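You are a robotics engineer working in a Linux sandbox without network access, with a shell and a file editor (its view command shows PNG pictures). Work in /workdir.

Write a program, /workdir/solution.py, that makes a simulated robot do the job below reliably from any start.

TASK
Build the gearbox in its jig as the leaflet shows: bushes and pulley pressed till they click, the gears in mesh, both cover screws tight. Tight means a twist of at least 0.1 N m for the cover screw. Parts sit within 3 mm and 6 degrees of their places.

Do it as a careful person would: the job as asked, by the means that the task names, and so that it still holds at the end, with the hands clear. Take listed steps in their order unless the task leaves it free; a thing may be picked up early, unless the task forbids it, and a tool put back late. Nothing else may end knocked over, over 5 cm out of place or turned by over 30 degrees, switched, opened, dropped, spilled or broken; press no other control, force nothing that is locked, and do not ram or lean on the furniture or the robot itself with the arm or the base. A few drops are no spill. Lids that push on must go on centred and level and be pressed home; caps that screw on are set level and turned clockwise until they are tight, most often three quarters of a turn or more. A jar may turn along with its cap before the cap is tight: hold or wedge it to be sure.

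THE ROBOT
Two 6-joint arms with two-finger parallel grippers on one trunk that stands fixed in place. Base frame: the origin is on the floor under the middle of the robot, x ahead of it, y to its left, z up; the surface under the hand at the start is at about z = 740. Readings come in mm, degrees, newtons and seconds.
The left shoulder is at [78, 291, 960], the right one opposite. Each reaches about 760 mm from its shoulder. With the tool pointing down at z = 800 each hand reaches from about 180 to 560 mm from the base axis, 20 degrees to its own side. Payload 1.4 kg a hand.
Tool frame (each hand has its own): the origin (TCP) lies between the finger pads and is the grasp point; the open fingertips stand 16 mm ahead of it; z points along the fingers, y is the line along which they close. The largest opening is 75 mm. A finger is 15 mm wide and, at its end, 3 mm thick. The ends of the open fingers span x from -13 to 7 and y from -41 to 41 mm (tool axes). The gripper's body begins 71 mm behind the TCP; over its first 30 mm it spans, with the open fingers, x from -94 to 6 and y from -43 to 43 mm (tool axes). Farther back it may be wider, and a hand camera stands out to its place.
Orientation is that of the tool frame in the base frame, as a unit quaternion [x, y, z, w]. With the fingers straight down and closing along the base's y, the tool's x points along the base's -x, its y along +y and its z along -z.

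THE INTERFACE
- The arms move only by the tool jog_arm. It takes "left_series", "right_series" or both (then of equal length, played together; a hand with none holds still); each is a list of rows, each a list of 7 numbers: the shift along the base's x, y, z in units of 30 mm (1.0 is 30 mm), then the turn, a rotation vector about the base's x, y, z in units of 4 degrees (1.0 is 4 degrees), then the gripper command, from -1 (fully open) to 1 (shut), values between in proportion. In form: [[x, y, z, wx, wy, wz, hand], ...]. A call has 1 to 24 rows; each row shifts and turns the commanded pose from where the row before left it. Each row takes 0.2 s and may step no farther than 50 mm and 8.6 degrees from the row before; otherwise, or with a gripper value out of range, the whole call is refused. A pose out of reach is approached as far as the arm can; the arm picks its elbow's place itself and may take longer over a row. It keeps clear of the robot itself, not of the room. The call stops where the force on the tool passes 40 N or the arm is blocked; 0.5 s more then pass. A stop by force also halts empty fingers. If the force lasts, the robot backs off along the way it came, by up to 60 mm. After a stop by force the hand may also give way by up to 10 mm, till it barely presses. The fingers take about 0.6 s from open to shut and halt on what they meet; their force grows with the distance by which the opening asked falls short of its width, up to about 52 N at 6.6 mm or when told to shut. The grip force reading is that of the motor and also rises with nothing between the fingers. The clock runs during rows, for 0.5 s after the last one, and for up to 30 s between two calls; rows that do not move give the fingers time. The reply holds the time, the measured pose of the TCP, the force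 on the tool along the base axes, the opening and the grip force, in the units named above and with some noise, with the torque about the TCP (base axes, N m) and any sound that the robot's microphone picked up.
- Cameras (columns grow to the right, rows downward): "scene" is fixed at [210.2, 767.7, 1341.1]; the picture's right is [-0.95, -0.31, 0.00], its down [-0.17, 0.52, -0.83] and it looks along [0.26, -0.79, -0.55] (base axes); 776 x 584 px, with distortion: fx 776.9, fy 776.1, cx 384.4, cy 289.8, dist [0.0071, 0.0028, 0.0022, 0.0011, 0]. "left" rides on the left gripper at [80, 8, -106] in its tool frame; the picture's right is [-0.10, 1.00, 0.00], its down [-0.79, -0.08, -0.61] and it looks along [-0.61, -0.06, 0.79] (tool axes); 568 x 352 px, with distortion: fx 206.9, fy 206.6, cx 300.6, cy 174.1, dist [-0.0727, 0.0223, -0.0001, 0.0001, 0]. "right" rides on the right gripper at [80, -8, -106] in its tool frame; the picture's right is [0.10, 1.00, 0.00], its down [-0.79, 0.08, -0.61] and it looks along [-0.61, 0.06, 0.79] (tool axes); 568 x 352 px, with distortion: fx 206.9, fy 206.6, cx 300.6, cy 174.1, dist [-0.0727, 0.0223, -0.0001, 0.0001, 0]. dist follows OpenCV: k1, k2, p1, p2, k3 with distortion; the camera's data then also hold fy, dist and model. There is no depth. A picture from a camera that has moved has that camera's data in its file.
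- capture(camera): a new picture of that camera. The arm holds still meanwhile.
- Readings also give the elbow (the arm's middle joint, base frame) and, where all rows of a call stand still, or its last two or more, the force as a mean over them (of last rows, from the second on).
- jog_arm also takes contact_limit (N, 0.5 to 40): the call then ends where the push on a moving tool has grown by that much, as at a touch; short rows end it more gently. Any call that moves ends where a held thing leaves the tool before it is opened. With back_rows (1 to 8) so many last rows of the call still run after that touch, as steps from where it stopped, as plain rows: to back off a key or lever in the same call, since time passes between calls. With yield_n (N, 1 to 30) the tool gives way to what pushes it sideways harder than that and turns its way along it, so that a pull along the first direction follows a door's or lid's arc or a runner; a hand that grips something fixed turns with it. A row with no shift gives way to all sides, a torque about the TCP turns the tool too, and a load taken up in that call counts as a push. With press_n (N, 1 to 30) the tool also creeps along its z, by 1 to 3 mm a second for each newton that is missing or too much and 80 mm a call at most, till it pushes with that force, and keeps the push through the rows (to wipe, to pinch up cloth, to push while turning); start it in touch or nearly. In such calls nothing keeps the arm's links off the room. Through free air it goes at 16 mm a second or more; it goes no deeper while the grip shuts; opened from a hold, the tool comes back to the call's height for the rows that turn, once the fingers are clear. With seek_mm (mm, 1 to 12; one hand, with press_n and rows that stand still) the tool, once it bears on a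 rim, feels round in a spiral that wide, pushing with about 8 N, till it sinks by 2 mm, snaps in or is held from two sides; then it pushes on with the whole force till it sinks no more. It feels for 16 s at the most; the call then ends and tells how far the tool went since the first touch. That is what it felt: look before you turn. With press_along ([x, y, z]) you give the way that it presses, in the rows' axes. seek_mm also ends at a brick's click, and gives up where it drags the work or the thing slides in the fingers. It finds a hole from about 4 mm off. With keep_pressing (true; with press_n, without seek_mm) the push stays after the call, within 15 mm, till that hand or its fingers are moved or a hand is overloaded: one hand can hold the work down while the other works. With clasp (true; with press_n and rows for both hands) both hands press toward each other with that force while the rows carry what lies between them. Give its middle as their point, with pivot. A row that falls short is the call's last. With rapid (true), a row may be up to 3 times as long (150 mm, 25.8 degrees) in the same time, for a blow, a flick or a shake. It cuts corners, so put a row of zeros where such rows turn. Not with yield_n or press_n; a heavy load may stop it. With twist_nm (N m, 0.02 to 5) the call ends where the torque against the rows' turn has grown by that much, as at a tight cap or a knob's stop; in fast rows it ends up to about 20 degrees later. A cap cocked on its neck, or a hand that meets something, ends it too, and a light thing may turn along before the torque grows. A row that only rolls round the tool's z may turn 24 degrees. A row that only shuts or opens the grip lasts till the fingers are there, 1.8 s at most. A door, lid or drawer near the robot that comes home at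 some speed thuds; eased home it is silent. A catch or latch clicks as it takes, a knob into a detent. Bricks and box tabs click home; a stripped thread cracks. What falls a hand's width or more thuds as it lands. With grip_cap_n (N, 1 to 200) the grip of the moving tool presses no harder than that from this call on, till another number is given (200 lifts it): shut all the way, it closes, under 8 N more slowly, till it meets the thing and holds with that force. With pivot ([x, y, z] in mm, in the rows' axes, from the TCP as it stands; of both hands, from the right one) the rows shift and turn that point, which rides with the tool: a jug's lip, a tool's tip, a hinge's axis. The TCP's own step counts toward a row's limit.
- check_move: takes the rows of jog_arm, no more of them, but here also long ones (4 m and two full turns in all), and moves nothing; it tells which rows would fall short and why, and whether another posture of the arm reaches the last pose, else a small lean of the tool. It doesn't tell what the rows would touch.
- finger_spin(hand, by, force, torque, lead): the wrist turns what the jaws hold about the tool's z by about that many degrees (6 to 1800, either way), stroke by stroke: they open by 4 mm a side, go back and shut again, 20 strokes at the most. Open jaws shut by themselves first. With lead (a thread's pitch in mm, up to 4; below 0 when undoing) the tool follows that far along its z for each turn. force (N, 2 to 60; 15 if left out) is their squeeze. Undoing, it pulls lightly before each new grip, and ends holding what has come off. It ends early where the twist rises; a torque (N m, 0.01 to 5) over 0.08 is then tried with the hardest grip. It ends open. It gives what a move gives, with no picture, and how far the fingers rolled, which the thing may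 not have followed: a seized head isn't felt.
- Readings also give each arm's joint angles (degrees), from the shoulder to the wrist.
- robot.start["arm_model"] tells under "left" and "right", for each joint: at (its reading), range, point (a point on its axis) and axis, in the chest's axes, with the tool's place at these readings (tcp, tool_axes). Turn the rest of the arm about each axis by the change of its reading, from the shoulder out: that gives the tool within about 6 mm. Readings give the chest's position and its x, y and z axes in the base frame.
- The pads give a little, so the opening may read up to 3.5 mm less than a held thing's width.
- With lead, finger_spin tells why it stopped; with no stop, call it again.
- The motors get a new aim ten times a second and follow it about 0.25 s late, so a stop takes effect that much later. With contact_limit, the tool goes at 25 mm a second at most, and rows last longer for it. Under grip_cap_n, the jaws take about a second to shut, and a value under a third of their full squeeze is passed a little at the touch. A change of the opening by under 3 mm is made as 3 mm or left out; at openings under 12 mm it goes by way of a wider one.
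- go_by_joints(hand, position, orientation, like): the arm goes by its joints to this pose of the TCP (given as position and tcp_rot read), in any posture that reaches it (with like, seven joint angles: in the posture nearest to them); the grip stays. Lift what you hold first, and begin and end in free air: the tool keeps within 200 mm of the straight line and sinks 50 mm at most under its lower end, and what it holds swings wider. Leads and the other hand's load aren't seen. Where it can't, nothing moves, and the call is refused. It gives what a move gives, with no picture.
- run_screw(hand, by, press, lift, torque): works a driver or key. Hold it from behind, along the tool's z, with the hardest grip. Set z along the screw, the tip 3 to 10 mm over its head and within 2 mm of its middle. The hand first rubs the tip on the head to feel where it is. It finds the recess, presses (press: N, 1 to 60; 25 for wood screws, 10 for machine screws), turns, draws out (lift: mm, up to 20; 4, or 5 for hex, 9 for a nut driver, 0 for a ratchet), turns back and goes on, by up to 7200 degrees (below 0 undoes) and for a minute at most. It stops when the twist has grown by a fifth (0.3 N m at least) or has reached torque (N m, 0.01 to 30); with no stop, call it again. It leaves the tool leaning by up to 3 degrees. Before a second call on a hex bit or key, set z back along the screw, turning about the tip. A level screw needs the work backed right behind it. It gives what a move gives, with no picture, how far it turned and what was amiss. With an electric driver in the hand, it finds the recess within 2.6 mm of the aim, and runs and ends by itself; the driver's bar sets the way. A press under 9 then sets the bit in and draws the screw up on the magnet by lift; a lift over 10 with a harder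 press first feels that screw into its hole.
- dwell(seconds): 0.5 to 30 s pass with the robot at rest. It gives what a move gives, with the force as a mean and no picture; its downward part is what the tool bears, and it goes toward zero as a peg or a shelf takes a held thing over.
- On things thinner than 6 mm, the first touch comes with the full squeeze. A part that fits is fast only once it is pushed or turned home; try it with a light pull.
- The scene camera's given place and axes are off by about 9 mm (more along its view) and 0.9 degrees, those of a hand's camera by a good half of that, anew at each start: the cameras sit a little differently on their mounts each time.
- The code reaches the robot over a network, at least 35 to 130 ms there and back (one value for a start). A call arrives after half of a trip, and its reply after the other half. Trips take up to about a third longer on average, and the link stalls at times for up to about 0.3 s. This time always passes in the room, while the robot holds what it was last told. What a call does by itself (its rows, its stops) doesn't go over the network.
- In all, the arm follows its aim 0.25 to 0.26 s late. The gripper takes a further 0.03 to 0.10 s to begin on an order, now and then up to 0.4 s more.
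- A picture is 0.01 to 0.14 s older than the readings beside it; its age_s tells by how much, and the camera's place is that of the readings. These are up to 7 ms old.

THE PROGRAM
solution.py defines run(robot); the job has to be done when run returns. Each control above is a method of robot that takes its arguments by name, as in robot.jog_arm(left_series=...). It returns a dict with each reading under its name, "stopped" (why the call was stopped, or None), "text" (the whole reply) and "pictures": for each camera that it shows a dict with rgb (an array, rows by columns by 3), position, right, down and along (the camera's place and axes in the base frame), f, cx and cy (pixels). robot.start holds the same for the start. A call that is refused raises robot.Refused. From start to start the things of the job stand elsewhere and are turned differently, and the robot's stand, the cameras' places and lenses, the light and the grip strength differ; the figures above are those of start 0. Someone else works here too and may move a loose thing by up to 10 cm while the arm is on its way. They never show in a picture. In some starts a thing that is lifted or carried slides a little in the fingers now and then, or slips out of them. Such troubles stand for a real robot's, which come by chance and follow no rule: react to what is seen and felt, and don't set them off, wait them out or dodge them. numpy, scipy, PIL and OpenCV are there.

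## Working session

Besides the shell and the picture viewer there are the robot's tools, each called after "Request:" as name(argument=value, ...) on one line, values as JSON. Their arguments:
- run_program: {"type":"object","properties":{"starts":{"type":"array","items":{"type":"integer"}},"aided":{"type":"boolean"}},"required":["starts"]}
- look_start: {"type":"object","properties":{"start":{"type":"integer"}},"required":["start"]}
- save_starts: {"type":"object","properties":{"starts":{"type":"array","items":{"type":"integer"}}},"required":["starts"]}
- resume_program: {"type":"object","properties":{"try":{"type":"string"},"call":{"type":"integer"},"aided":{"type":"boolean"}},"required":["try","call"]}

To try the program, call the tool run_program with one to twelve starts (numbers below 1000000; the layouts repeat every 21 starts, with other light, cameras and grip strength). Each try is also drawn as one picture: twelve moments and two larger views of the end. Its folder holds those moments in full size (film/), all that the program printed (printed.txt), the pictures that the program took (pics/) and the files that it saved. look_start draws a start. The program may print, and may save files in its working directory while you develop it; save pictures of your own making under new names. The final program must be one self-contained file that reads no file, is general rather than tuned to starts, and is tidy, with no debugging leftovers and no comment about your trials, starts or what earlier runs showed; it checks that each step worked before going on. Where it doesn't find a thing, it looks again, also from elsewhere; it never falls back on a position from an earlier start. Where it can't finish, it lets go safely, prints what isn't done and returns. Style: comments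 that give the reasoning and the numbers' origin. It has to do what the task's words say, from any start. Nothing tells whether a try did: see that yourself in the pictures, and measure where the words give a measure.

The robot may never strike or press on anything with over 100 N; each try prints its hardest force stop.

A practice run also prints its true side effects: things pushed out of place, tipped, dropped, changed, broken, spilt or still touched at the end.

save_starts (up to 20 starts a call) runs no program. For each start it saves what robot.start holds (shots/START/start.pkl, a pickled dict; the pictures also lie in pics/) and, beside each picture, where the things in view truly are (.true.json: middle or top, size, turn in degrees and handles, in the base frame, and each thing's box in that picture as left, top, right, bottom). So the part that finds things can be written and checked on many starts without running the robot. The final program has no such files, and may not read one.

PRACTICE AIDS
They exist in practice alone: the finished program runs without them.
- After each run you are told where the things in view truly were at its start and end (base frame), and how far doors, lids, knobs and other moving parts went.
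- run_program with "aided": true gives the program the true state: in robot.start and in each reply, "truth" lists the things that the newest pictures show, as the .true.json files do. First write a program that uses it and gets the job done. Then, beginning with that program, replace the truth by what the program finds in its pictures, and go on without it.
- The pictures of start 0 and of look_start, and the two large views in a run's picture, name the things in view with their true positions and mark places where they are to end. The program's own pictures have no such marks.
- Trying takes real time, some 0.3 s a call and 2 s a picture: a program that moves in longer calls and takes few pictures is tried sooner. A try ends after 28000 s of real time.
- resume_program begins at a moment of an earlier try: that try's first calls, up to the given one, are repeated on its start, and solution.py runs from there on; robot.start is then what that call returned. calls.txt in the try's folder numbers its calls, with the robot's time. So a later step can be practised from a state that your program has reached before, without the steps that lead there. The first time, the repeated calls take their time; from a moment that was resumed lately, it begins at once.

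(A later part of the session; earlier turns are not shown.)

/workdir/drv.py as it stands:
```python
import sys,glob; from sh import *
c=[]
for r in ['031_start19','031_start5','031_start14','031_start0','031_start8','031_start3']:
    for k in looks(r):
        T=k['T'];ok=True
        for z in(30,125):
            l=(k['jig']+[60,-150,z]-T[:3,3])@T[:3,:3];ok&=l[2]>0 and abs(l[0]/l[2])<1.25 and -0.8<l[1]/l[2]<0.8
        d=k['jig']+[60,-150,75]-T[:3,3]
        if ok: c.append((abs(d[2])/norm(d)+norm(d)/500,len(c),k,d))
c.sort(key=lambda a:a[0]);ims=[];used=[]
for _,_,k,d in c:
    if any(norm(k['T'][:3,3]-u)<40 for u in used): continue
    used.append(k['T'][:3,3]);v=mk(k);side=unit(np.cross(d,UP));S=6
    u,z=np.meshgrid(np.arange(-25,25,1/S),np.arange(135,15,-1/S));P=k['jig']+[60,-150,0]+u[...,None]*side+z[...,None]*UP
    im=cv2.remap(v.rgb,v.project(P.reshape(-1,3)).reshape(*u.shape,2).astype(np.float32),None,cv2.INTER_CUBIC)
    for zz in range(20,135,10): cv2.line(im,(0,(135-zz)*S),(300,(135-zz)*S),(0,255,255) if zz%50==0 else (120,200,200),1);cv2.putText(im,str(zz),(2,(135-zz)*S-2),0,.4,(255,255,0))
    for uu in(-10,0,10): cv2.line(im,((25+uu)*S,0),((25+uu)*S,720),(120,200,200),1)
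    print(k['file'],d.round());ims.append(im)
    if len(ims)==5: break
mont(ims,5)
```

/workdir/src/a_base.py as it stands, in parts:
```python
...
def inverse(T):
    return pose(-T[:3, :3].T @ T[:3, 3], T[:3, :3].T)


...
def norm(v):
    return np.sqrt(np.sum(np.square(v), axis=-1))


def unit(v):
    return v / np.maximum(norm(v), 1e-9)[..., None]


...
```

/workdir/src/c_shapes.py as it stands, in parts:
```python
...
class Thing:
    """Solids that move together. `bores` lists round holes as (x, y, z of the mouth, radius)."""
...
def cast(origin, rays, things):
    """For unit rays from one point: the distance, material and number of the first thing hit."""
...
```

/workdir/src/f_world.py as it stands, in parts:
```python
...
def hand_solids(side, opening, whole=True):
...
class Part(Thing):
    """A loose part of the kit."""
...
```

View /workdir/v/a.png

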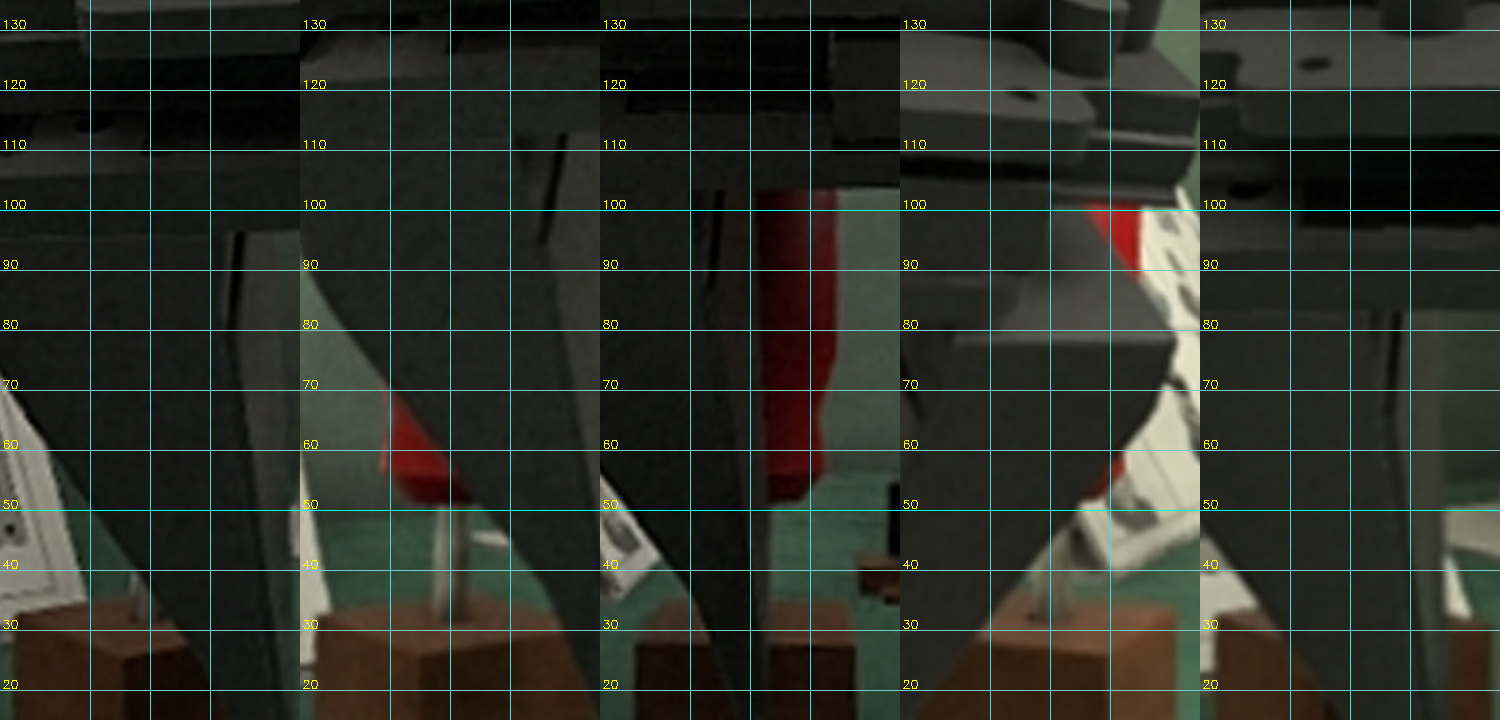

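```bash
cd /workdir; python3 - <<'E'
s=open('drv.py').read()
s=s.replace("        if ok: c.append(","        if ok:\n            H=[Thing('h',hand_solids(k['side'],k['opening'],False),T@inverse(k['mount']))]+[Part(n,TT) for n,TT in k['parts']];Q=np.array([k['jig']+[60+a,-150+b,z] for z in(70,100,135) for a,b in((14,0),(-14,0),(0,14),(0,-14))])-T[:3,3];ok=(cast(T[:3,3],unit(Q),H)[0]>norm(Q)).all()\n        if ok: c.append(")
s=s.replace("(30,125)","(60,140)").replace("135,15","145,25").replace("(135-zz)","(145-zz)").replace("range(20,135","range(30,145")
open('drv.py','w').write(s)
E
python3 drv.py
```

```text
/workdir/runs/031_start3/pics/817_right.png [164. -13. -10.]
/workdir/runs/031_start19/pics/684_right.png [178.  -5. -10.]
/workdir/runs/031_start0/pics/127_left.png [ 189. -207.   -1.]
/workdir/runs/031_start0/pics/243_left.png [264. -49. -13.]
/workdir/runs/031_start19/pics/135_left.png [ 185. -213.   -9.]
```

View /workdir/v/a.png

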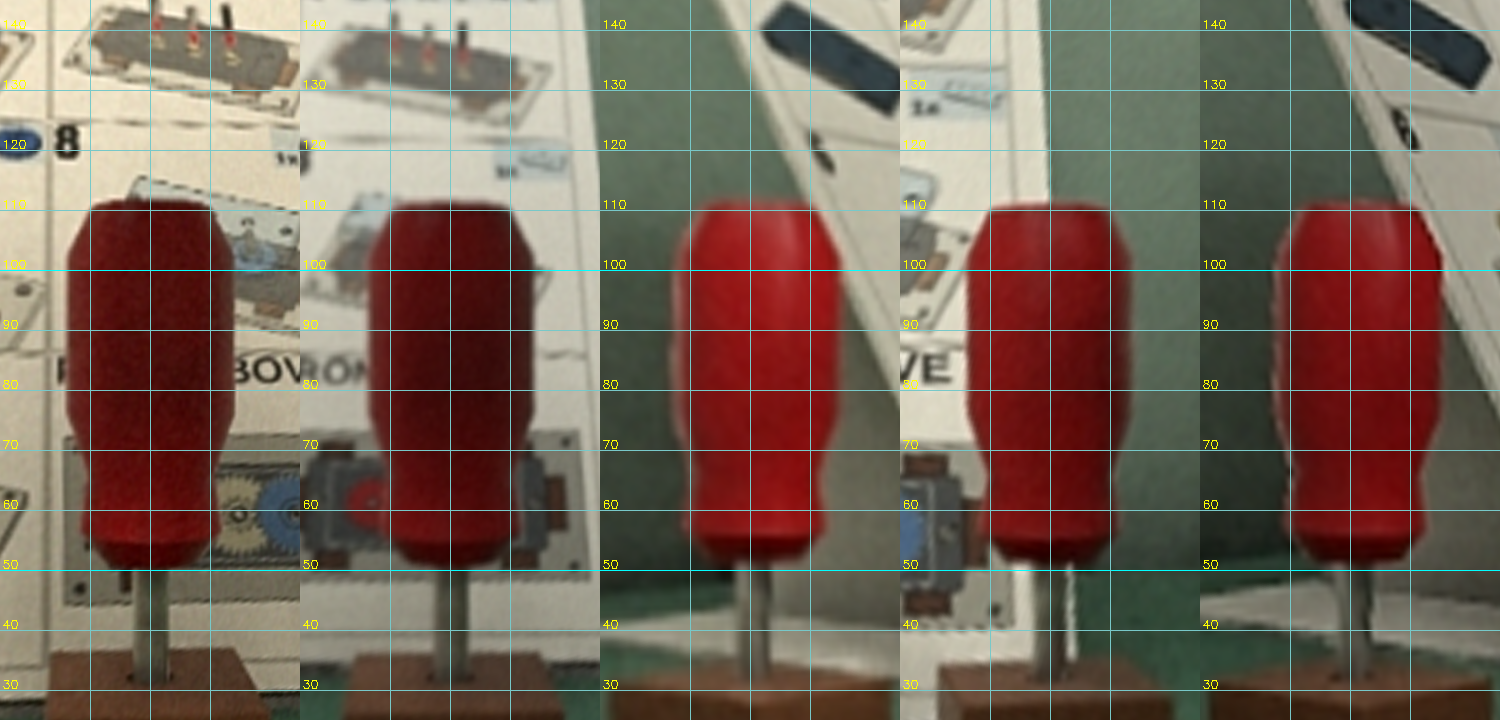

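```bash
cd /workdir; sed -E 's/ +/ /g; s/\[ /[/g' runs/031_start8/log.txt | cut -c1-190 | awk '/===== bush/{n++} n>=1' | grep -vE "^(at grasp|opening|locate)" | head -130
```

```text
===== bush l y-23 p30 at[563. 100. 764.] room12.5 least0.2 -> l y-40 p30 at[489. -16. 776.] room6.5 least0.2 #78 t123 cpu13
in hand bush 0.76 [-0.4 0.1 0. -0. -0.1 0. ] 13.7 true [565. 90. 765.] tilt 0 yaw 22.0 | err [-0.5 -0. 0.7] lean 0.1
in hand bush 0.83 [-0.2 0.1 -0.1 -0. -0. 0. ] 13.7 true [487. -25. 777.] tilt 1 yaw 5.0 | err [0.3 -0.1 0.3] lean 0.9
in hand bush 0.85 [-0.2 0. -0. 0. -0.1 -0. ] 13.7 true [488. -27. 767.] tilt 1 yaw 5.0 | err [0.4 0. -0.2] lean 0.5
hover [-1.3 0.7 -0.5 0.3 0.4 -0. ]
try 0 [-0.3 0.3] [0.1 0.9 2.1]
down 1.8 [-0.3 0.8 0. ]
on top [-0.7 0.7 -3.1 0.2 0.3 -0.1] [-0.7 0.6 0.8]
 !! 111 heard: snap 
press 24 [-1.2 0.7 -4.3 0.5 0.1 0. ] [2. -1.1 2.2] ['snap']
measure bush 0.67 [0.3 0.3 0.3 0. 0.3 0. ] true [490. -28. 759.] tilt 0 yaw 7.0 | err [0.3 -0.2 0.3] lean 0.3
pressed (np.float64(0.6721311475409836), np.float64(0.28848332882614613))
===== bush r y14 p20 at[412. -188. 764.] room12.1 least0.2 -> r y30 p20 at[490. -52. 776.] room6.3 least0.3 #114 t169 cpu15
in hand bush 0.84 [-0.1 0.3 0.1 -0. -0.1 0. ] 13.7 true [413. -196. 767.] tilt 0 yaw 174.0 | err [0.5 0.3 0.2] lean 0.2
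in hand bush 0.77 [0. 0.3 0.1 -0. -0. 0. ] 13.7 true [490. -61. 780.] tilt 0 yaw -171.0 | err [0.5 0.3 0.3] lean 0.2
in hand bush 0.73 [-0. 0.3 0.1 -0. -0. 0. ] 13.7 true [489. -61. 768.] tilt 0 yaw -171.0 | err [0.6 -0.2 -0.3] lean 0.0
hover [0.3 0.3 -0.2 0. -0.1 -0.1]
try 0 [-0.3 -0.2] [0.9 -0.3 4.2]
 pushed [-0.3 -0.7 1.1] [0.4 0.3 3.2]
down 1.6 [-2.2 -0.8 0.7]
on top [0.8 -0.4 -1.6 0.1 -0.3 -0.1] [-0.7 -0.5 0.9]
press 24 [1.2 -0.2 -1.4 0.2 -0.2 -0. ] [1.5 1.4 1.5] []
press 32 [0.1 0.1 -1.4 0.4 0.1 -0.1] [-3.7 -1.6 -0.3] []
on top [0.1 -0.8 -2.3 -0.1 -0.2 -0.3] [-0.8 -0.2 2. ]
press 30 [-0.2 -1. -2.6 -0.1 0.1 -0.5] [-4.5 -2.5 2.4] []
 !! 153 stopped in row 7 (right hand): the arm was blocked (hand on something outside); the commanded pose is now the 
press 36 [0.6 -0.3 -1.7 0.1 -0.3 -0.4] [0.4 0.5 0. ] []
on top [-0.5 -0.5 -1.9 -0. 0. 0. ] [2. 0.7 1.3]
 !! 162 heard: snap stopped in row 7 (right hand): the arm was blocked (hand on something outside); the commanded pose is now the 
press 36 [-1.1 -0.6 -2.9 0. 0.3 -0. ] [0.4 -1. 1. ] ['snap']
measure bush 0.72 [0.1 -0.2 0.2 0.1 0.1 -0. ] true [490. -60. 759.] tilt 0 yaw -178.0 | err [0.1 -0.2 0.2] lean 0.2
pressed (np.float64(0.7169811320754716), np.float64(0.1965093493670338))
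===== bush r y24 p20 at[357. -176. 764.] room12.3 least0.3 -> r y30 p20 at[490. -83. 776.] room6.3 least0.2 #164 t236 cpu16
back out [0. 0. 8. 0. 0. 0.]
back out [4.9 2.8 5.7 0. 0. 0. ]
in hand bush 0.8 [-0.2 0.4 -0. -0.1 -0.1 0. ] 13.7 true [357. -183. 768.] tilt 1 yaw 146.0 | err [0.3 -0.4 0.1] lean 0.1
in hand bush 0.74 [-0.1 0.4 -0. -0.1 -0.1 0. ] 13.7 true [490. -90. 780.] tilt 1 yaw 152.0 | err [0.5 -0.6 0.3] lean 0.3
in hand bush 0.63 [-0.2 0.2 -0.1 -0. -0. 0. ] 13.7 true [490. -91. 769.] tilt 1 yaw 152.0 | err [0.1 -0.3 0.2] lean 0.2
hover [2. 0.8 3. -0. -0.1 0.1]
try 0 [-0.3 -0.2] [0.3 0.5 4.9]
 pushed [-0.5 -0.6 2.1] [0. -0.2 1.8]
down 1.6 [0. -0.3 0.9]
on top [1.9 -0. -1. -0. -0.4 -0.4] [0.4 0. 0.9]
press 24 [1.3 0.7 -0.8 0.3 -0.3 -0.3] [2.9 1.4 0.7] []
press 32 [0.3 0.1 -1.9 0. 0.1 -0.3] [-4.1 -2.1 0.7] []
on top [0.3 -0.5 -1.8 -0. -0.2 0. ] [-0.8 -0.2 1.3]
press 30 [0.1 -0.6 -2.3 -0.3 0.1 0.1] [-4.9 -2.6 1.6] []
 !! 204 heard: snap stopped in row 7 (right hand): the arm was blocked (hand on something outside); the commanded pose is now the 
press 36 [-0.8 -0.8 -3.2 -0.1 0.1 0.2] [0.5 -0.6 0.4] ['snap']
measure bush 0.72 [0.1 -0.2 0.3 -0. 0. -0. ] true [490. -92. 759.] tilt 0 yaw 155.0 | err [0.1 0.3 0.3] lean 0.1
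pressed (np.float64(0.7213114754098361), np.float64(0.3433346961555799))
===== stepped shaft r y10 p20 at[330. -251. 793.] room13.5 least0.3 -> r y30 p20 at[490. -20. 801.] room16.4 least0.4 #207 t290 cpu18
back out [0. 0. 8. 0. 0. 0.]
entry [0. 0. 16. 0. 0. 0.]
in hand stepped shaft 0.54 [0.1 0.4 -0. -0.2 0.1 0.1] 6.5 true [331. -260. 791.] tilt 2 yaw -95.0 | err [-1.3 -1. 9.4] lean 0.2
in hand stepped shaft 0.47 [0.5 0.3 0.3 -0.1 0.1 0.1] 6.5 true [487. -26. 803.] tilt 2 yaw -75.0 | err [0.2 -0.6 9.2] lean 0.2
slid? 0.46 [-5. 0.7 9.6 -0.4 -15.8 0.1]
in hand stepped shaft 0.61 [0.3 0.3 0.1 -0.2 0.1 0.1] 6.5 true [488. -25. 796.] tilt 1 yaw -75.0 | err [0. -0. 9.2] lean 0.3
hover [0.6 -3.4 -5.3 -0.4 0.1 -0.2]
try 0 [-0.3 -0.2] [-0.9 2.8 22.1]
 pushed [-1. 2.7 21.8] [-2.1 -0.4 10.8]
 pushed [-1.2 2.8 21.4] [-0.9 -1.2 11.9]
try 1 [-1.4 -0.8] [0.2 2.6 21.7]
 pushed [0.1 2.5 21.7] [-1.5 0.4 12.3]
 pushed [-0.1 2.4 21.5] [-1. -0.4 13.4]
try 2 [0.7 0.4] [1.4 2.4 22. ]
 pushed [1.1 2.3 21.6] [-5.3 -2.9 10.2]
 pushed [1.3 1.9 21.5] [-2.1 -1.5 13.3]
try 3 [-2.4 -1.4] [1.3 2.4 21.8]
 pushed [1.4 1.9 21.7] [-2.1 -1.2 10.4]
 pushed [1.2 1.8 21.5] [-1.2 -0.6 14.1]
in hand stepped shaft 0.48 [0.4 0.5 0.2 -0.2 0.1 0.1] 6.5 true [491. -25. 796.] tilt 2 yaw -75.0 | err [0.3 0.1 8.8] lean 1.0
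slid? 0.44 [-4.9 0.7 9.5 -0.3 -15.8 0.1]
hover [-2.8 -1.7 -5.1 -0.5 0.8 0. ]
try 4 [-1.1 0.7] [1.3 2.6 21.4]
 pushed [1.6 2.2 21.5] [-2. -0.8 10.8]
 pushed [-0.4 -1.1 6.7] [-5.3 -2.9 8.8]
down 0 6.8 [-1.7 0.8 8.6]
down 1 6.8 [-0.8 0.9 9.4]
down -1 6.7 [-1.2 -0.5 9.9]
down 2 6.8 [2.9 1.5 11. ]
down -2 6.6 [-0.9 0. 11.4]
down 0 6.5 [-3.1 -2.5 9.7]
FAILED the stepped shaft sticks 7 mm above its place
===== aside stepped shaft r y10 p20 at[330. -251. 793.] room13.3 least0.3
back out [0. 0. 16. 0. 0. 0.]
back out [0. 0. 16. 0. 0. 0.]
in hand stepped shaft 0.62 [0.1 0.5 0.1 -0.2 0.1 0.1] 6.5 true [322. -267. 789.] tilt 4 yaw -95.0 | err [0.3 0.3 8.6] lean 2.4
in hand stepped shaft 0.61 [0.2 0.6 0. -0.2 0.1 0.1] 6.5 true [322. -267. 788.] tilt 5 yaw -95.0 | err [0.9 0.3 8.5] lean 2.4
hover [7.1 -0.7 4.2 -0.3 -1.3 -0. ]
try 0 [-0.4 -0.1] [-4.6 0.9 5.7]
back out [0. 0. 24. 0. 0. 0.]
===== stepped shaft r y-9 p20 at[330. -250. 793.] room13.5 least0.4 -> r y30 p20 at[490. -20. 801.] room16.4 least0.4 #286 t404 cpu20
entry [0. 0. 16. 0. 0. 0.]
LOST the stepped shaft is not between the fingers #299 t418 cpu20
back out [0. 23.5 4.7 0. 0. 0. ]
back out [0. 0. 8. 0. 0. 0.]
look right 0 146 [0. 0. 0. 0. 0. 0.] True 85
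look right 0 45 [0. 0. 0. 0. 0. 0.] False 23
look right 108 163 [-0.5 -1.8 1.3 -0.1 -0.2 0.6] True 108
END calls 381 pics 109 t 568.3 cpu 30.51 MB 302
```

```bash
cd /workdir; ls; wc -l src/*.py
```

```text
__pycache__
aid.py
ba.py
cal1.py
cal2.py
cal3.py
cal_0.pkl
cal_1.pkl
cal_19.pkl
cal_5.pkl
cmpcol.py
collect.py
crop.py
d1.txt
d2.txt
data0.py
data1.py
data2.py
data3.py
data4.py
dev.py
dev_run.py
devlib.py
drv.py
dry.py
ex1.py
ex10.py
ex11.py
ex12.py
ex13.py
ex14.py
ex15.py
ex16.py
ex2.py
ex3.py
ex4.py
ex5.py
ex6.py
ex7.py
ex8.py
ex9.py
fake.py
fing.py
fingers.pkl
fit_finger.py
fitbox.py
jumps.py
kin0.py
labels.pkl
lag.py
lay.py
lay2.py
m0.py
m1.py
m2.py
m3.py
m4.py
mont.py
near.py
old_colours.py
pics
pl1.py
pl2.py
pl3.py
plot.py
poses0.pkl
poses1.pkl
runs
samples.pkl
scr.py
sh.py
sh2.py
shots
show.py
solution.py
src
src_bak_ctx6
src_bak_ctx8
start0
startviews.pkl
t.py
t_find.py
t_leaf.py
t_ok.py
t_ok2.py
t_ok3.py
tries.py
v
views.py
yawlog.py
    99 src/a_base.py
    58 src/b_kin.py
   131 src/c_shapes.py
    45 src/d_colours.py
   312 src/e_vision.py
   143 src/f_world.py
   241 src/g_arm.py
   243 src/h_cell.py
   152 src/i_survey.py
   205 src/j_plan.py
   239 src/k_hands.py
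   250 src/l_job.py
  2118 total
```

```bash
cd /workdir; cat src/g_arm.py; cat ex16.py; cat dev_run.py
```

```text
from b_kin import *
from f_world import *
# ---------------------------------------------------------------- the arms

def weight_torque(points, axes, weights):
    """Torque in N m on each joint from weights, each given as (joints that carry it, where, kg)."""
    torque = np.zeros(6)
    for carried_by, at, mass in weights:
        arm = at - points[:carried_by]
        torque[:carried_by] += 9.81e-3 * mass * (arm[:, 0] * axes[:carried_by, 1] - arm[:, 1] * axes[:carried_by, 0])
    return torque


class Calibration:
    """What lies between one arm's readings and its true pose, learnt from its camera's pictures.

    The rows are: joint offsets, sag per N m of weight, play in the gears, a nudge of the arm's base
    and a nudge of the camera on its mount. Sag, play and the base's tilt are what this make of arm
    measures on average; the spreads are how much one arm differs from the next. All is measured
    from the jig, so the base's nudge also takes up the error of the jig's first sighting."""

    USUAL = np.array([[0, 0.6, 0, 0, 0, 0], [0, 0.04, 0.04, 0.4, 0.85, 0], [0.11, 0.02, 0, 0, 0.06, 0.02],
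                      [0, 0, 0, 0, -1.05, 0], [0, 0, 0, 0, 0, 0]])
    SPREAD = np.array([[0.8, 0.8, 0.9, 3, 2.2, 2.8], [1e-3, 0.02, 0.04, 0.1, 0.3, 1e-3], [0.03, 0.01, 0.02, 0.02, 0.03, 0.02],
                       [20, 18, 5, 0.3, 0.45, 0.5], [4, 4, 5.5, 0.45, 0.45, 0.45]])
    # What stays unexplained from picture to picture, and between a finger's outline and its model.
    SCATTER = np.diag([0.45, 0.45, 0.3, 0.06, 0.06, 0.09]) ** 2
    FINGER_SCATTER = np.diag([0.3, 0.3, 0.3, 0.3, 0.3, 0.3]) ** 2

    def __init__(self, side):
        self.side, self.values = side, self.USUAL.copy()
        self.covariance = np.diag(self.SPREAD.ravel() ** 2)
        self.sightings, self.finger_sightings = [], []
        self.load = np.zeros(3), 0.0                # its middle in the tool frame, and its mass

    @property
    def base(self):
        return pose(BASES[self.side] + self.values[3, :3], turn(self.values[3, 3:])) @ pose(-BASES[self.side])

    @property
    def mount(self):
        return nudged(camera_mount(self.side), self.values[4])

    def bends(self, joints, play):
        """The three causes of a joint's error, each per unit of its value."""
        T, points, axes = forward(self.side, joints)
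        # Rough masses of upper arm, forearm, wrist and gripper, and what the gripper carries.
        weights = [(2, (points[1] + points[2]) / 2, 1.5), (3, (points[2] + points[3]) / 2, 1.0),
                   (4, (points[3] + points[4]) / 2, 0.4), (6, apply(T, (-36, 0, -106)), 1.0),
                   (6, apply(T, self.load[0]), self.load[1])]
        return np.array([np.ones(6), weight_torque(points, axes, weights), -play])

    def tool(self, joints, play):
        return self.base @ forward(self.side, joints + np.sum(self.values[:3] * self.bends(joints, play), 0))[0]

    def joints_for(self, T):
        """The joint readings at which the tool truly has the pose T, and their degrees to spare."""
        joints, spare = joints_for(self.side, inverse(self.base) @ T)
        joints = joints - np.sum(self.values[:3] * self.bends(joints, np.zeros(6)), 0)
        return joints, min(spare + 1.5, spare_at(joints))

    def camera(self, joints, play, bends=None):
        """The camera's true pose and its change with each of the thirty values."""
        bends = self.bends(joints, play) if bends is None else bends
        T, points, axes = forward(self.side, joints + np.sum(self.values[:3] * bends, 0))
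        base = self.base
        T, points, axes = base @ T, apply(base, points), axes @ base[:3, :3].T
        camera = T @ self.mount
        by_joint = np.c_[np.radians(np.cross(axes, camera[:3, 3] - points)), axes].T
        by_base = np.eye(6)
        by_base[:3, 3:] = np.radians(np.cross(np.eye(3), camera[:3, 3] - points[0])).T
        return camera, np.hstack([by_joint * b for b in bends] + [by_base, np.kron(np.eye(2), T[:3, :3])])

    def expect(self, joints, play):
        """Where the camera should be, with the covariance of that."""
        camera, slopes = self.camera(joints, play)
        return camera, slopes @ self.covariance @ slopes.T + self.SCATTER

    def saw_bench(self, joints, play, T, stiffness, pull):
        soften = np.linalg.inv(np.eye(6) + stiffness @ self.SCATTER)
        self.sightings.append((joints, self.bends(joints, play), T, soften @ stiffness, soften @ pull))
        # The first pictures are the most varied, the last ones are nearest to the work in hand.
        self.sightings = self.sightings[:24] + self.sightings[24:][-50:]
        self.solve()

    def saw_fingers(self, T, stiffness, pull):
        soften = np.linalg.inv(np.eye(6) + stiffness @ self.FINGER_SCATTER)
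        self.finger_sightings.append((T, soften @ stiffness, soften @ pull))
        self.solve()

    def solve(self):
        for _ in range(3 if len(self.sightings) < 12 else 1):
            normal = np.diag(self.SPREAD.ravel() ** -2.0)
            wish = normal @ (self.USUAL - self.values).ravel()
            terms = [(*self.camera(joints, None, bends), *rest) for joints, bends, *rest in self.sightings]
            terms += [(self.mount, np.eye(30)[24:], *seen) for seen in self.finger_sightings]
            for expected, slopes, T, stiffness, pull in terms:
                miss = step_between(expected, T)
                weight = 1.0 if len(self.sightings) < 8 else 1 / np.sqrt(1 + miss @ stiffness @ miss / 20)
                normal = normal + weight * slopes.T @ stiffness @ slopes
                wish = wish + weight * slopes.T @ (stiffness @ miss + pull)
            self.covariance = np.linalg.inv(normal)
            self.values = self.values + (self.covariance @ wish).reshape(5, 6)


class Arm:
    """One arm: its readings, its true pose, and moves given as true poses."""

    # Degrees by which friction holds each joint behind its command, measured in free air.
    DRAG = np.array([0.13, 0.4, 0.25, 0.3, 0.28, 0.22])
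    # N m for each degree that a joint is held off its command, measured by pressing on the bench.
    STIFFNESS = np.radians([80.0, 80, 80, 10, 10, 10])

    def __init__(self, robot, side):
        self.robot, self.side = robot, side
        self.calibration = Calibration(side)
        self.joints, self.play, self.droop = None, np.zeros(6), np.zeros(6)
        self.held, self.held_at, self.taken_at = None, None, None
        self.heard, self.adrift = [], False
        self.note(robot.start)
        self.command, self.grip = self.read.copy(), 1 - min(self.opening, 75) / 37.5

    def note(self, reply):
        self.reply = reply
        reading = lambda name: reply[f"{self.side}_{name}"]
        self.read = pose(reading("position"), Rotation.from_quat(reading("tcp_rot")).as_matrix())
        self.opening, self.force = reading("opening"), np.array(reply.get(f"{self.side}_mean force", reading("force")))
        self.torque = np.array(reading("ft_torque"))
        self.heard += [line[6:].strip() for line in reply.get("text", "").splitlines() if line.startswith("heard:")]
        joints = joints_for(self.side, self.read)[0]
        if self.joints is not None:
            self.play = np.clip(self.play + (joints - self.joints) / 0.15, -1, 1)
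        self.joints = joints
        self.place(self.calibration.tool(self.joints, self.play))

    def carry(self, part, held_at=None):
        self.held, self.held_at, self.taken_at = part, held_at, held_at
        self.calibration.load = (apply(held_at, part.middle), MASSES.get(part.name, 0.0)) if part else (np.zeros(3), 0.0)

    def loss(self):
        part = self.held
        self.carry(None)
        return Lost(part, "slipped out of the fingers")

    def place(self, T):
        self.T = T
        if self.held:
            self.held.T = self.T @ self.held_at

    @property
    def at(self):
        return self.T[:3, 3]

    def jog(self, commands, opening=None, rest=0, **options):
        """Send commanded poses, one row each unless it is too long. Gives the last reply."""
        if opening is not None:
            self.grip = 1 - np.clip(opening, 0, 75) / 37.5
        steps, last = [], self.command
        for T in commands:
            step = step_between(last, T)
            count = int(np.ceil(max(norm(step[:3]) / 45, norm(step[3:]) / 8, 1)))
            steps, last = steps + [step / count] * count, T
        steps += [np.zeros(6)] * rest
        for first in range(0, len(steps), 24):
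            batch = steps[first:first + 24]
            rows = [[*map(float, step / [30, 30, 30, 4, 4, 4]), float(self.grip)] for step in batch]
            reply = self.robot.jog_arm(**{f"{self.side}_series": rows}, **options)
            self.note(reply)
            for step in batch:
                self.command = nudged(self.command, step)
            if reply["stopped"] or "out of reach" in reply["text"]:
                self.command, self.adrift = self.read.copy(), True
                if self.held and "left the tool" in reply["text"]:
                    raise self.loss()
                break
        return reply

    def bias(self, joints):
        """How far the command has to lie from the joints for them to stay where they are."""
        T, points, axes = forward(self.side, joints)
        middle, mass = self.calibration.load
        return self.droop - weight_torque(points, axes, [(6, apply(T, middle), mass)]) / self.STIFFNESS

    def bend(self, joints, force, at=(0, 0, 12)):
        """How far the soft joints' command has to lie from them for the tool's point `at` to bear down with a force.
        A plain overshoot would push some 30 degrees aslant."""
        T, points, axes = forward(self.side, joints)
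        return np.sum(np.cross(apply(T, at) - points, -force * UP) * axes, axis=1) / 1000 / self.STIFFNESS

    def follow(self, path, learn=0.0, bearing=0.0, **options):
        """Run along a row of joint angles, each command led by the joints' drag and droop. A tool that is
        `bearing` down with some force keeps doing so.

        In free air, the share `learn` of the miss at the end is put down to droop. After a stop,
        though, the robot has changed its command, and the whole miss tells by how much."""
        commands, last = [], self.joints
        lead = joints_for(self.side, self.command)[0] - last - self.bias(last) - self.bend(last, bearing)
        for joints in path:
            lead = np.clip(lead + 2 * (joints - last), -self.DRAG, self.DRAG)
            commands.append(forward(self.side, joints + lead + self.bias(joints) + self.bend(joints, bearing))[0])
            last = joints
        reply = self.jog(commands, **options)
        if learn and not reply["stopped"]:
            if self.adrift or np.abs(last - self.joints).max() > 2.5:
                self.command, self.adrift = forward(self.side, self.joints + lead + self.bias(self.joints))[0], False
            else:
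                self.droop = np.clip(self.droop + learn * (last - self.joints), -1.5, 1.5)
        return reply

    def line(self, T, speed=60.0, **options):
        """Go straight to the true pose T at about `speed` mm a second, slower at both ends."""
        step = step_between(self.T, T)
        rows = max(norm(step[:3]), 3 * norm(step[3:]), 0.1) / (0.2 * speed)
        offset = self.joints - self.calibration.joints_for(self.T)[0]
        shares = eased(rows) if speed > 15 else np.linspace(0, 1, int(np.ceil(rows)) + 1)[1:]
        return self.follow([self.calibration.joints_for(nudged(self.T, step * share))[0] + offset * (1 - share)
                            for share in shares], **options)

    def settle(self, T, within=0.6, upward=1.0, tries=4):
        """Creep to T in free air till the miss is `within` mm sideways and `upward` mm in height."""
        for _ in range(tries):
            miss = step_between(self.T, T)
            if norm(miss[:2]) < within and abs(miss[2]) < upward and norm(miss[3:]) < 0.8:
                return
            self.line(T, 10 if norm(miss[:3]) < 6 else 40, learn=0.4)

    def push(self, force, at=(0, 0, 12), rows=3, and_back=False):
        """Bear down with the tool's point `at` on what is under it."""
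        start, bend = joints_for(self.side, self.command)[0], self.bend(self.joints, force, at)
        shares = np.linspace(0, 1, rows + 1)
        shares = np.r_[shares[1:], 1, shares[-2::-1] if and_back else []]
        return self.jog([forward(self.side, start + bend * share)[0] for share in shares])

    def set_opening(self, opening, **options):
        return self.jog([], opening, rest=3, **options)


def eased(rows):
    """Shares of a way that would take `rows` rows at full speed, starting and ending gently."""
    speeds = np.r_[0.4, 0.8, np.ones(max(0, int(np.ceil(rows - 2.4)))), 0.7, 0.35, 0.15]
    return np.cumsum(speeds) / speeds.sum()
from dev_run import *
import l_job
N=int(os.getcwd().split('start')[-1]) if 'start' in os.getcwd() else 0
L=l_job.LEAFLET;L[:]=[L[0],L[11],L[12+(N%21 in(8,17,13,14))]]
class X(Dev):
    def fetch_early(s,step): pass
    def yaw(s,screw):
        ts=[t for t in s.robot.truth or [] if t['name']=='cover screw' and norm(np.array(t['centre'])+s.off-screw.centre)<10]
        return ts[0]['yaw'] if ts else None
    def tighten(self, screw, seat):
        arm, pitch, yaws = self.strokes(screw)
        at = lambda height, yaw: tool_over(np.r_[seat[:2, 3], COVER_TOP + height], yaw, pitch)
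        self.make_room(arm);self.travel(arm, at(20, yaws[0]), 18)
        proud,last=6.2,None
        for number in range(40):
            if number % 4 == 0 or proud < 1.3:
                self.measure(screw, self.look(arm), shifted(seat, max(proud, 0) * UP));y=self.yaw(screw)
                if proud<1 and last is not None and y is not None and (last-y)%360<(yaws[0]-yaws[-1])-25: break
                last=y
            height = max(proud - 1, 0.3)
            made = self.stroke(arm, [at(height, yaws[0])] + [at(height - (1 if proud > 5 else 0.3), yaw) for yaw in yaws], screw, proud < 2)
            if made: proud -= made[0]
            elif proud<1: last=None
        g=np.random.default_rng(N);head=np.r_[seat[:2,3],COVER_TOP];radial=heading(head-BASES[arm.side]);screw.T=seat
        P=lambda h,yaw,p,dx: upright(*head,yaw)@tool_over((dx,0,h),0,p)
        space=Space(arm,18,self.obstacles(screw));ways=[]
        for p in (0,10,20,30,45):
            for y0 in (15,45,-15,75,-45):
                Ts=np.array([P(2,radial+y0-a,p,0) for a in(0,15,30)])
                if strain(arm,Ts,10).max()<4 and min(space.room(shifted(T,UP)) for T in Ts)>1.5: ways.append((p,radial+y0));break
        log('ways',ways);g.shuffle(ways)
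        def state():
            d=joints_for(arm.side,arm.command)[0]-arm.joints-arm.bias(arm.joints)
            return dict(d=d,joints=arm.joints.copy(),T=arm.T.copy(),force=arm.force,torque=arm.torque,opening=arm.opening,grip=arm.reply[arm.side+'_grasp_force'],tz=arm.torque[2]+np.cross(arm.at-screw.at,arm.force)[2]/1000)
        t0=self.robot.t;per=380/len(ways)
        for k,(p,y0) in enumerate(ways):
            arm.line(shifted(arm.T,8*UP),30,learn=.3);arm.line(P(10,y0,p,0),60,learn=.3)
            tests=[(dx,F,0) for dx in(-3,-1.5,0,1.5,3) for F in(1.5,5)]+[(0,1.5,14)];tests=[tests[i] for _ in range(3) for i in g.permutation(len(tests))]
            for dx,F,op in tests:
                if self.robot.t>t0+per*(k+1): break
                self.look(arm);y=self.yaw(screw)
                arm.settle(P(2,y0,p,dx),.8,1.2,3);arm.line(P(0,y0,p,dx),8);arm.push(F,rows=2)
                arm.jog([],op,rest=4);a=state();h=step_between(P(0,y0,p,dx),arm.T)[2]
                arm.follow([arm.calibration.joints_for(P(min(h,.5),y0-t,p,dx))[0] for t in(7.5,15,22.5,30)],bearing=F);b=state()
                arm.set_opening(18)
                arm.follow([arm.calibration.joints_for(P(3,y0-t,p,dx))[0] for t in(30,22.5,15,7.5,0)],learn=.2)
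                with open('tests.pkl','ab') as f: pickle.dump(dict(side=arm.side,p=p,y0=y0,dx=dx,F=F,op=op,a=a,b=b,before=y,head=head,A=P(0,y0,p,0),B=P(0,y0-30,p,0)),f)
                if 'crack' in ' '.join(arm.heard): log('CRACK');return
        self.look(arm);log('final yaw',self.yaw(screw))
        arm.line(shifted(arm.T,15*UP),30)
    def leave(s): pass
def run(robot):
    Spy.cap=1000
    j=X(Spy(robot))
    try: j.build()
    except Exception: log(traceback.format_exc());print('EXC')
    log('END calls',j.robot.n,'t',j.robot.t)
"""runs the job from src with logging; truth (if aided) is only logged"""
import sys,os,pickle,time,traceback; sys.path.insert(0,'/workdir/src')
from l_job import *
np.set_printoptions(linewidth=220,suppress=True,precision=1)
KIND={'gearbox case':'case','gearbox cover':'cover','flanged bush':'bush','cream double gear':'cream gear','brass pinion':'pinion','gear spacer':'spacer','cover screw':'screw','red pulley':'pulley'}
def log(*a):
    with open('log.txt','a') as f: print(*[round(float(x),2) if isinstance(x,(float,np.floating)) else x for x in a],file=f)
class Spy:
    cap=1900
    def __init__(s,robot): s.r=robot;s.start=robot.start;s.Refused=robot.Refused;s.known={};s.n=0;s.pics=0;s.truth=robot.start.get('truth');s.t=0
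    def __getattr__(s,name):
        def f(**k):
            r=getattr(s.r,name)(**k);s.n+=1;s.last=r;s.t=r.get('time_s',s.t)
            if r.get('truth'): s.truth=r['truth']
            if s.t>s.cap: raise TimeoutError
            if name=='capture': s.pics+=1
            else:
                h=[l for l in r['text'].split('\n') if l.startswith('heard') or 'out of reach' in l]
                if h or r['stopped']: log('  !!',s.n,*h,(r['stopped'] or '')[:110])
            return r
        return f
JIG={0:(540,40),12:(540,40),15:(540,40),1:(590,-10),2:(590,-10),20:(590,-10),3:(540,90),4:(490,90),5:(490,-10),6:(490,40),19:(490,40),7:(590,-60),16:(590,-60),18:(590,-60),8:(490,-60),17:(490,-60),9:(540,-10),11:(540,-10),10:(590,-110),13:(540,-60),14:(540,-110)}
class Dev(Job):
    @property
    def off(s): return s.jig-[*JIG[int(os.getcwd().split('start')[-1])%21],740]
    def tell(s,*a):
        if a[0]=='look' and (a[2] and norm(a[4][:3])<1.5 or a[3]<25): return
        if a[0] in('candidate','fingers'): return
        log(*a,*(['#%d t%.0f cpu%.0f'%(s.robot.n,s.robot.t,time.process_time())] if a[0] in('=====','LOST','strokes','jig') else []))
    def truth(s,p):
        ts=[t for t in s.robot.truth or [] if KIND.get(t['name'],t['name'])==p.name]
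        if not ts: return 'est %s'%p.centre
        t=min(ts,key=lambda t:norm(np.array(t['centre'])+s.off-p.centre))
        return 'true %s tilt %s yaw %s | err %s lean %.1f'%(np.array(t['centre']),t.get('tilt'),t.get('yaw'),p.centre-s.off-t['centre'],lean(p.T))
    def describe(s,st):
        T=st.T;yaw=heading(np.cross(T[:3,1],UP));p=np.degrees(np.arctan2(T[:3,2]@circle(np.radians(yaw)),-T[2,2]))
        return '%s y%d p%d at%s room%.1f least%.1f'%(st.arm.side[0],yaw,round(p),T[:3,3].round(),st.room,st.least)
    def look(s,arm):
        v=super().look(arm)
        with open('log.pkl','ab') as f: pickle.dump(dict(name='%d'%s.robot.n,count=s.robot.pics,pic={k:x for k,x in s.robot.last['pictures'][arm.side].items() if k!='rgb'},side=arm.side,T=v.T,opening=arm.opening,mount=arm.calibration.mount,jig=s.jig,truth=s.robot.truth,held=arm.held and arm.held.name,parts=[(p.name,p.T.copy()) for p in s.parts]),f)
        return v
def run(robot):
    j=Dev(Spy(robot))
    try: j.build()
    except Exception: log(traceback.format_exc());print('EXC')
    log('END calls',j.robot.n,'pics',j.robot.pics,'t',j.robot.t,'cpu',time.process_time(),'MB',__import__('resource').getrusage(0).ru_maxrss//1024)
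```

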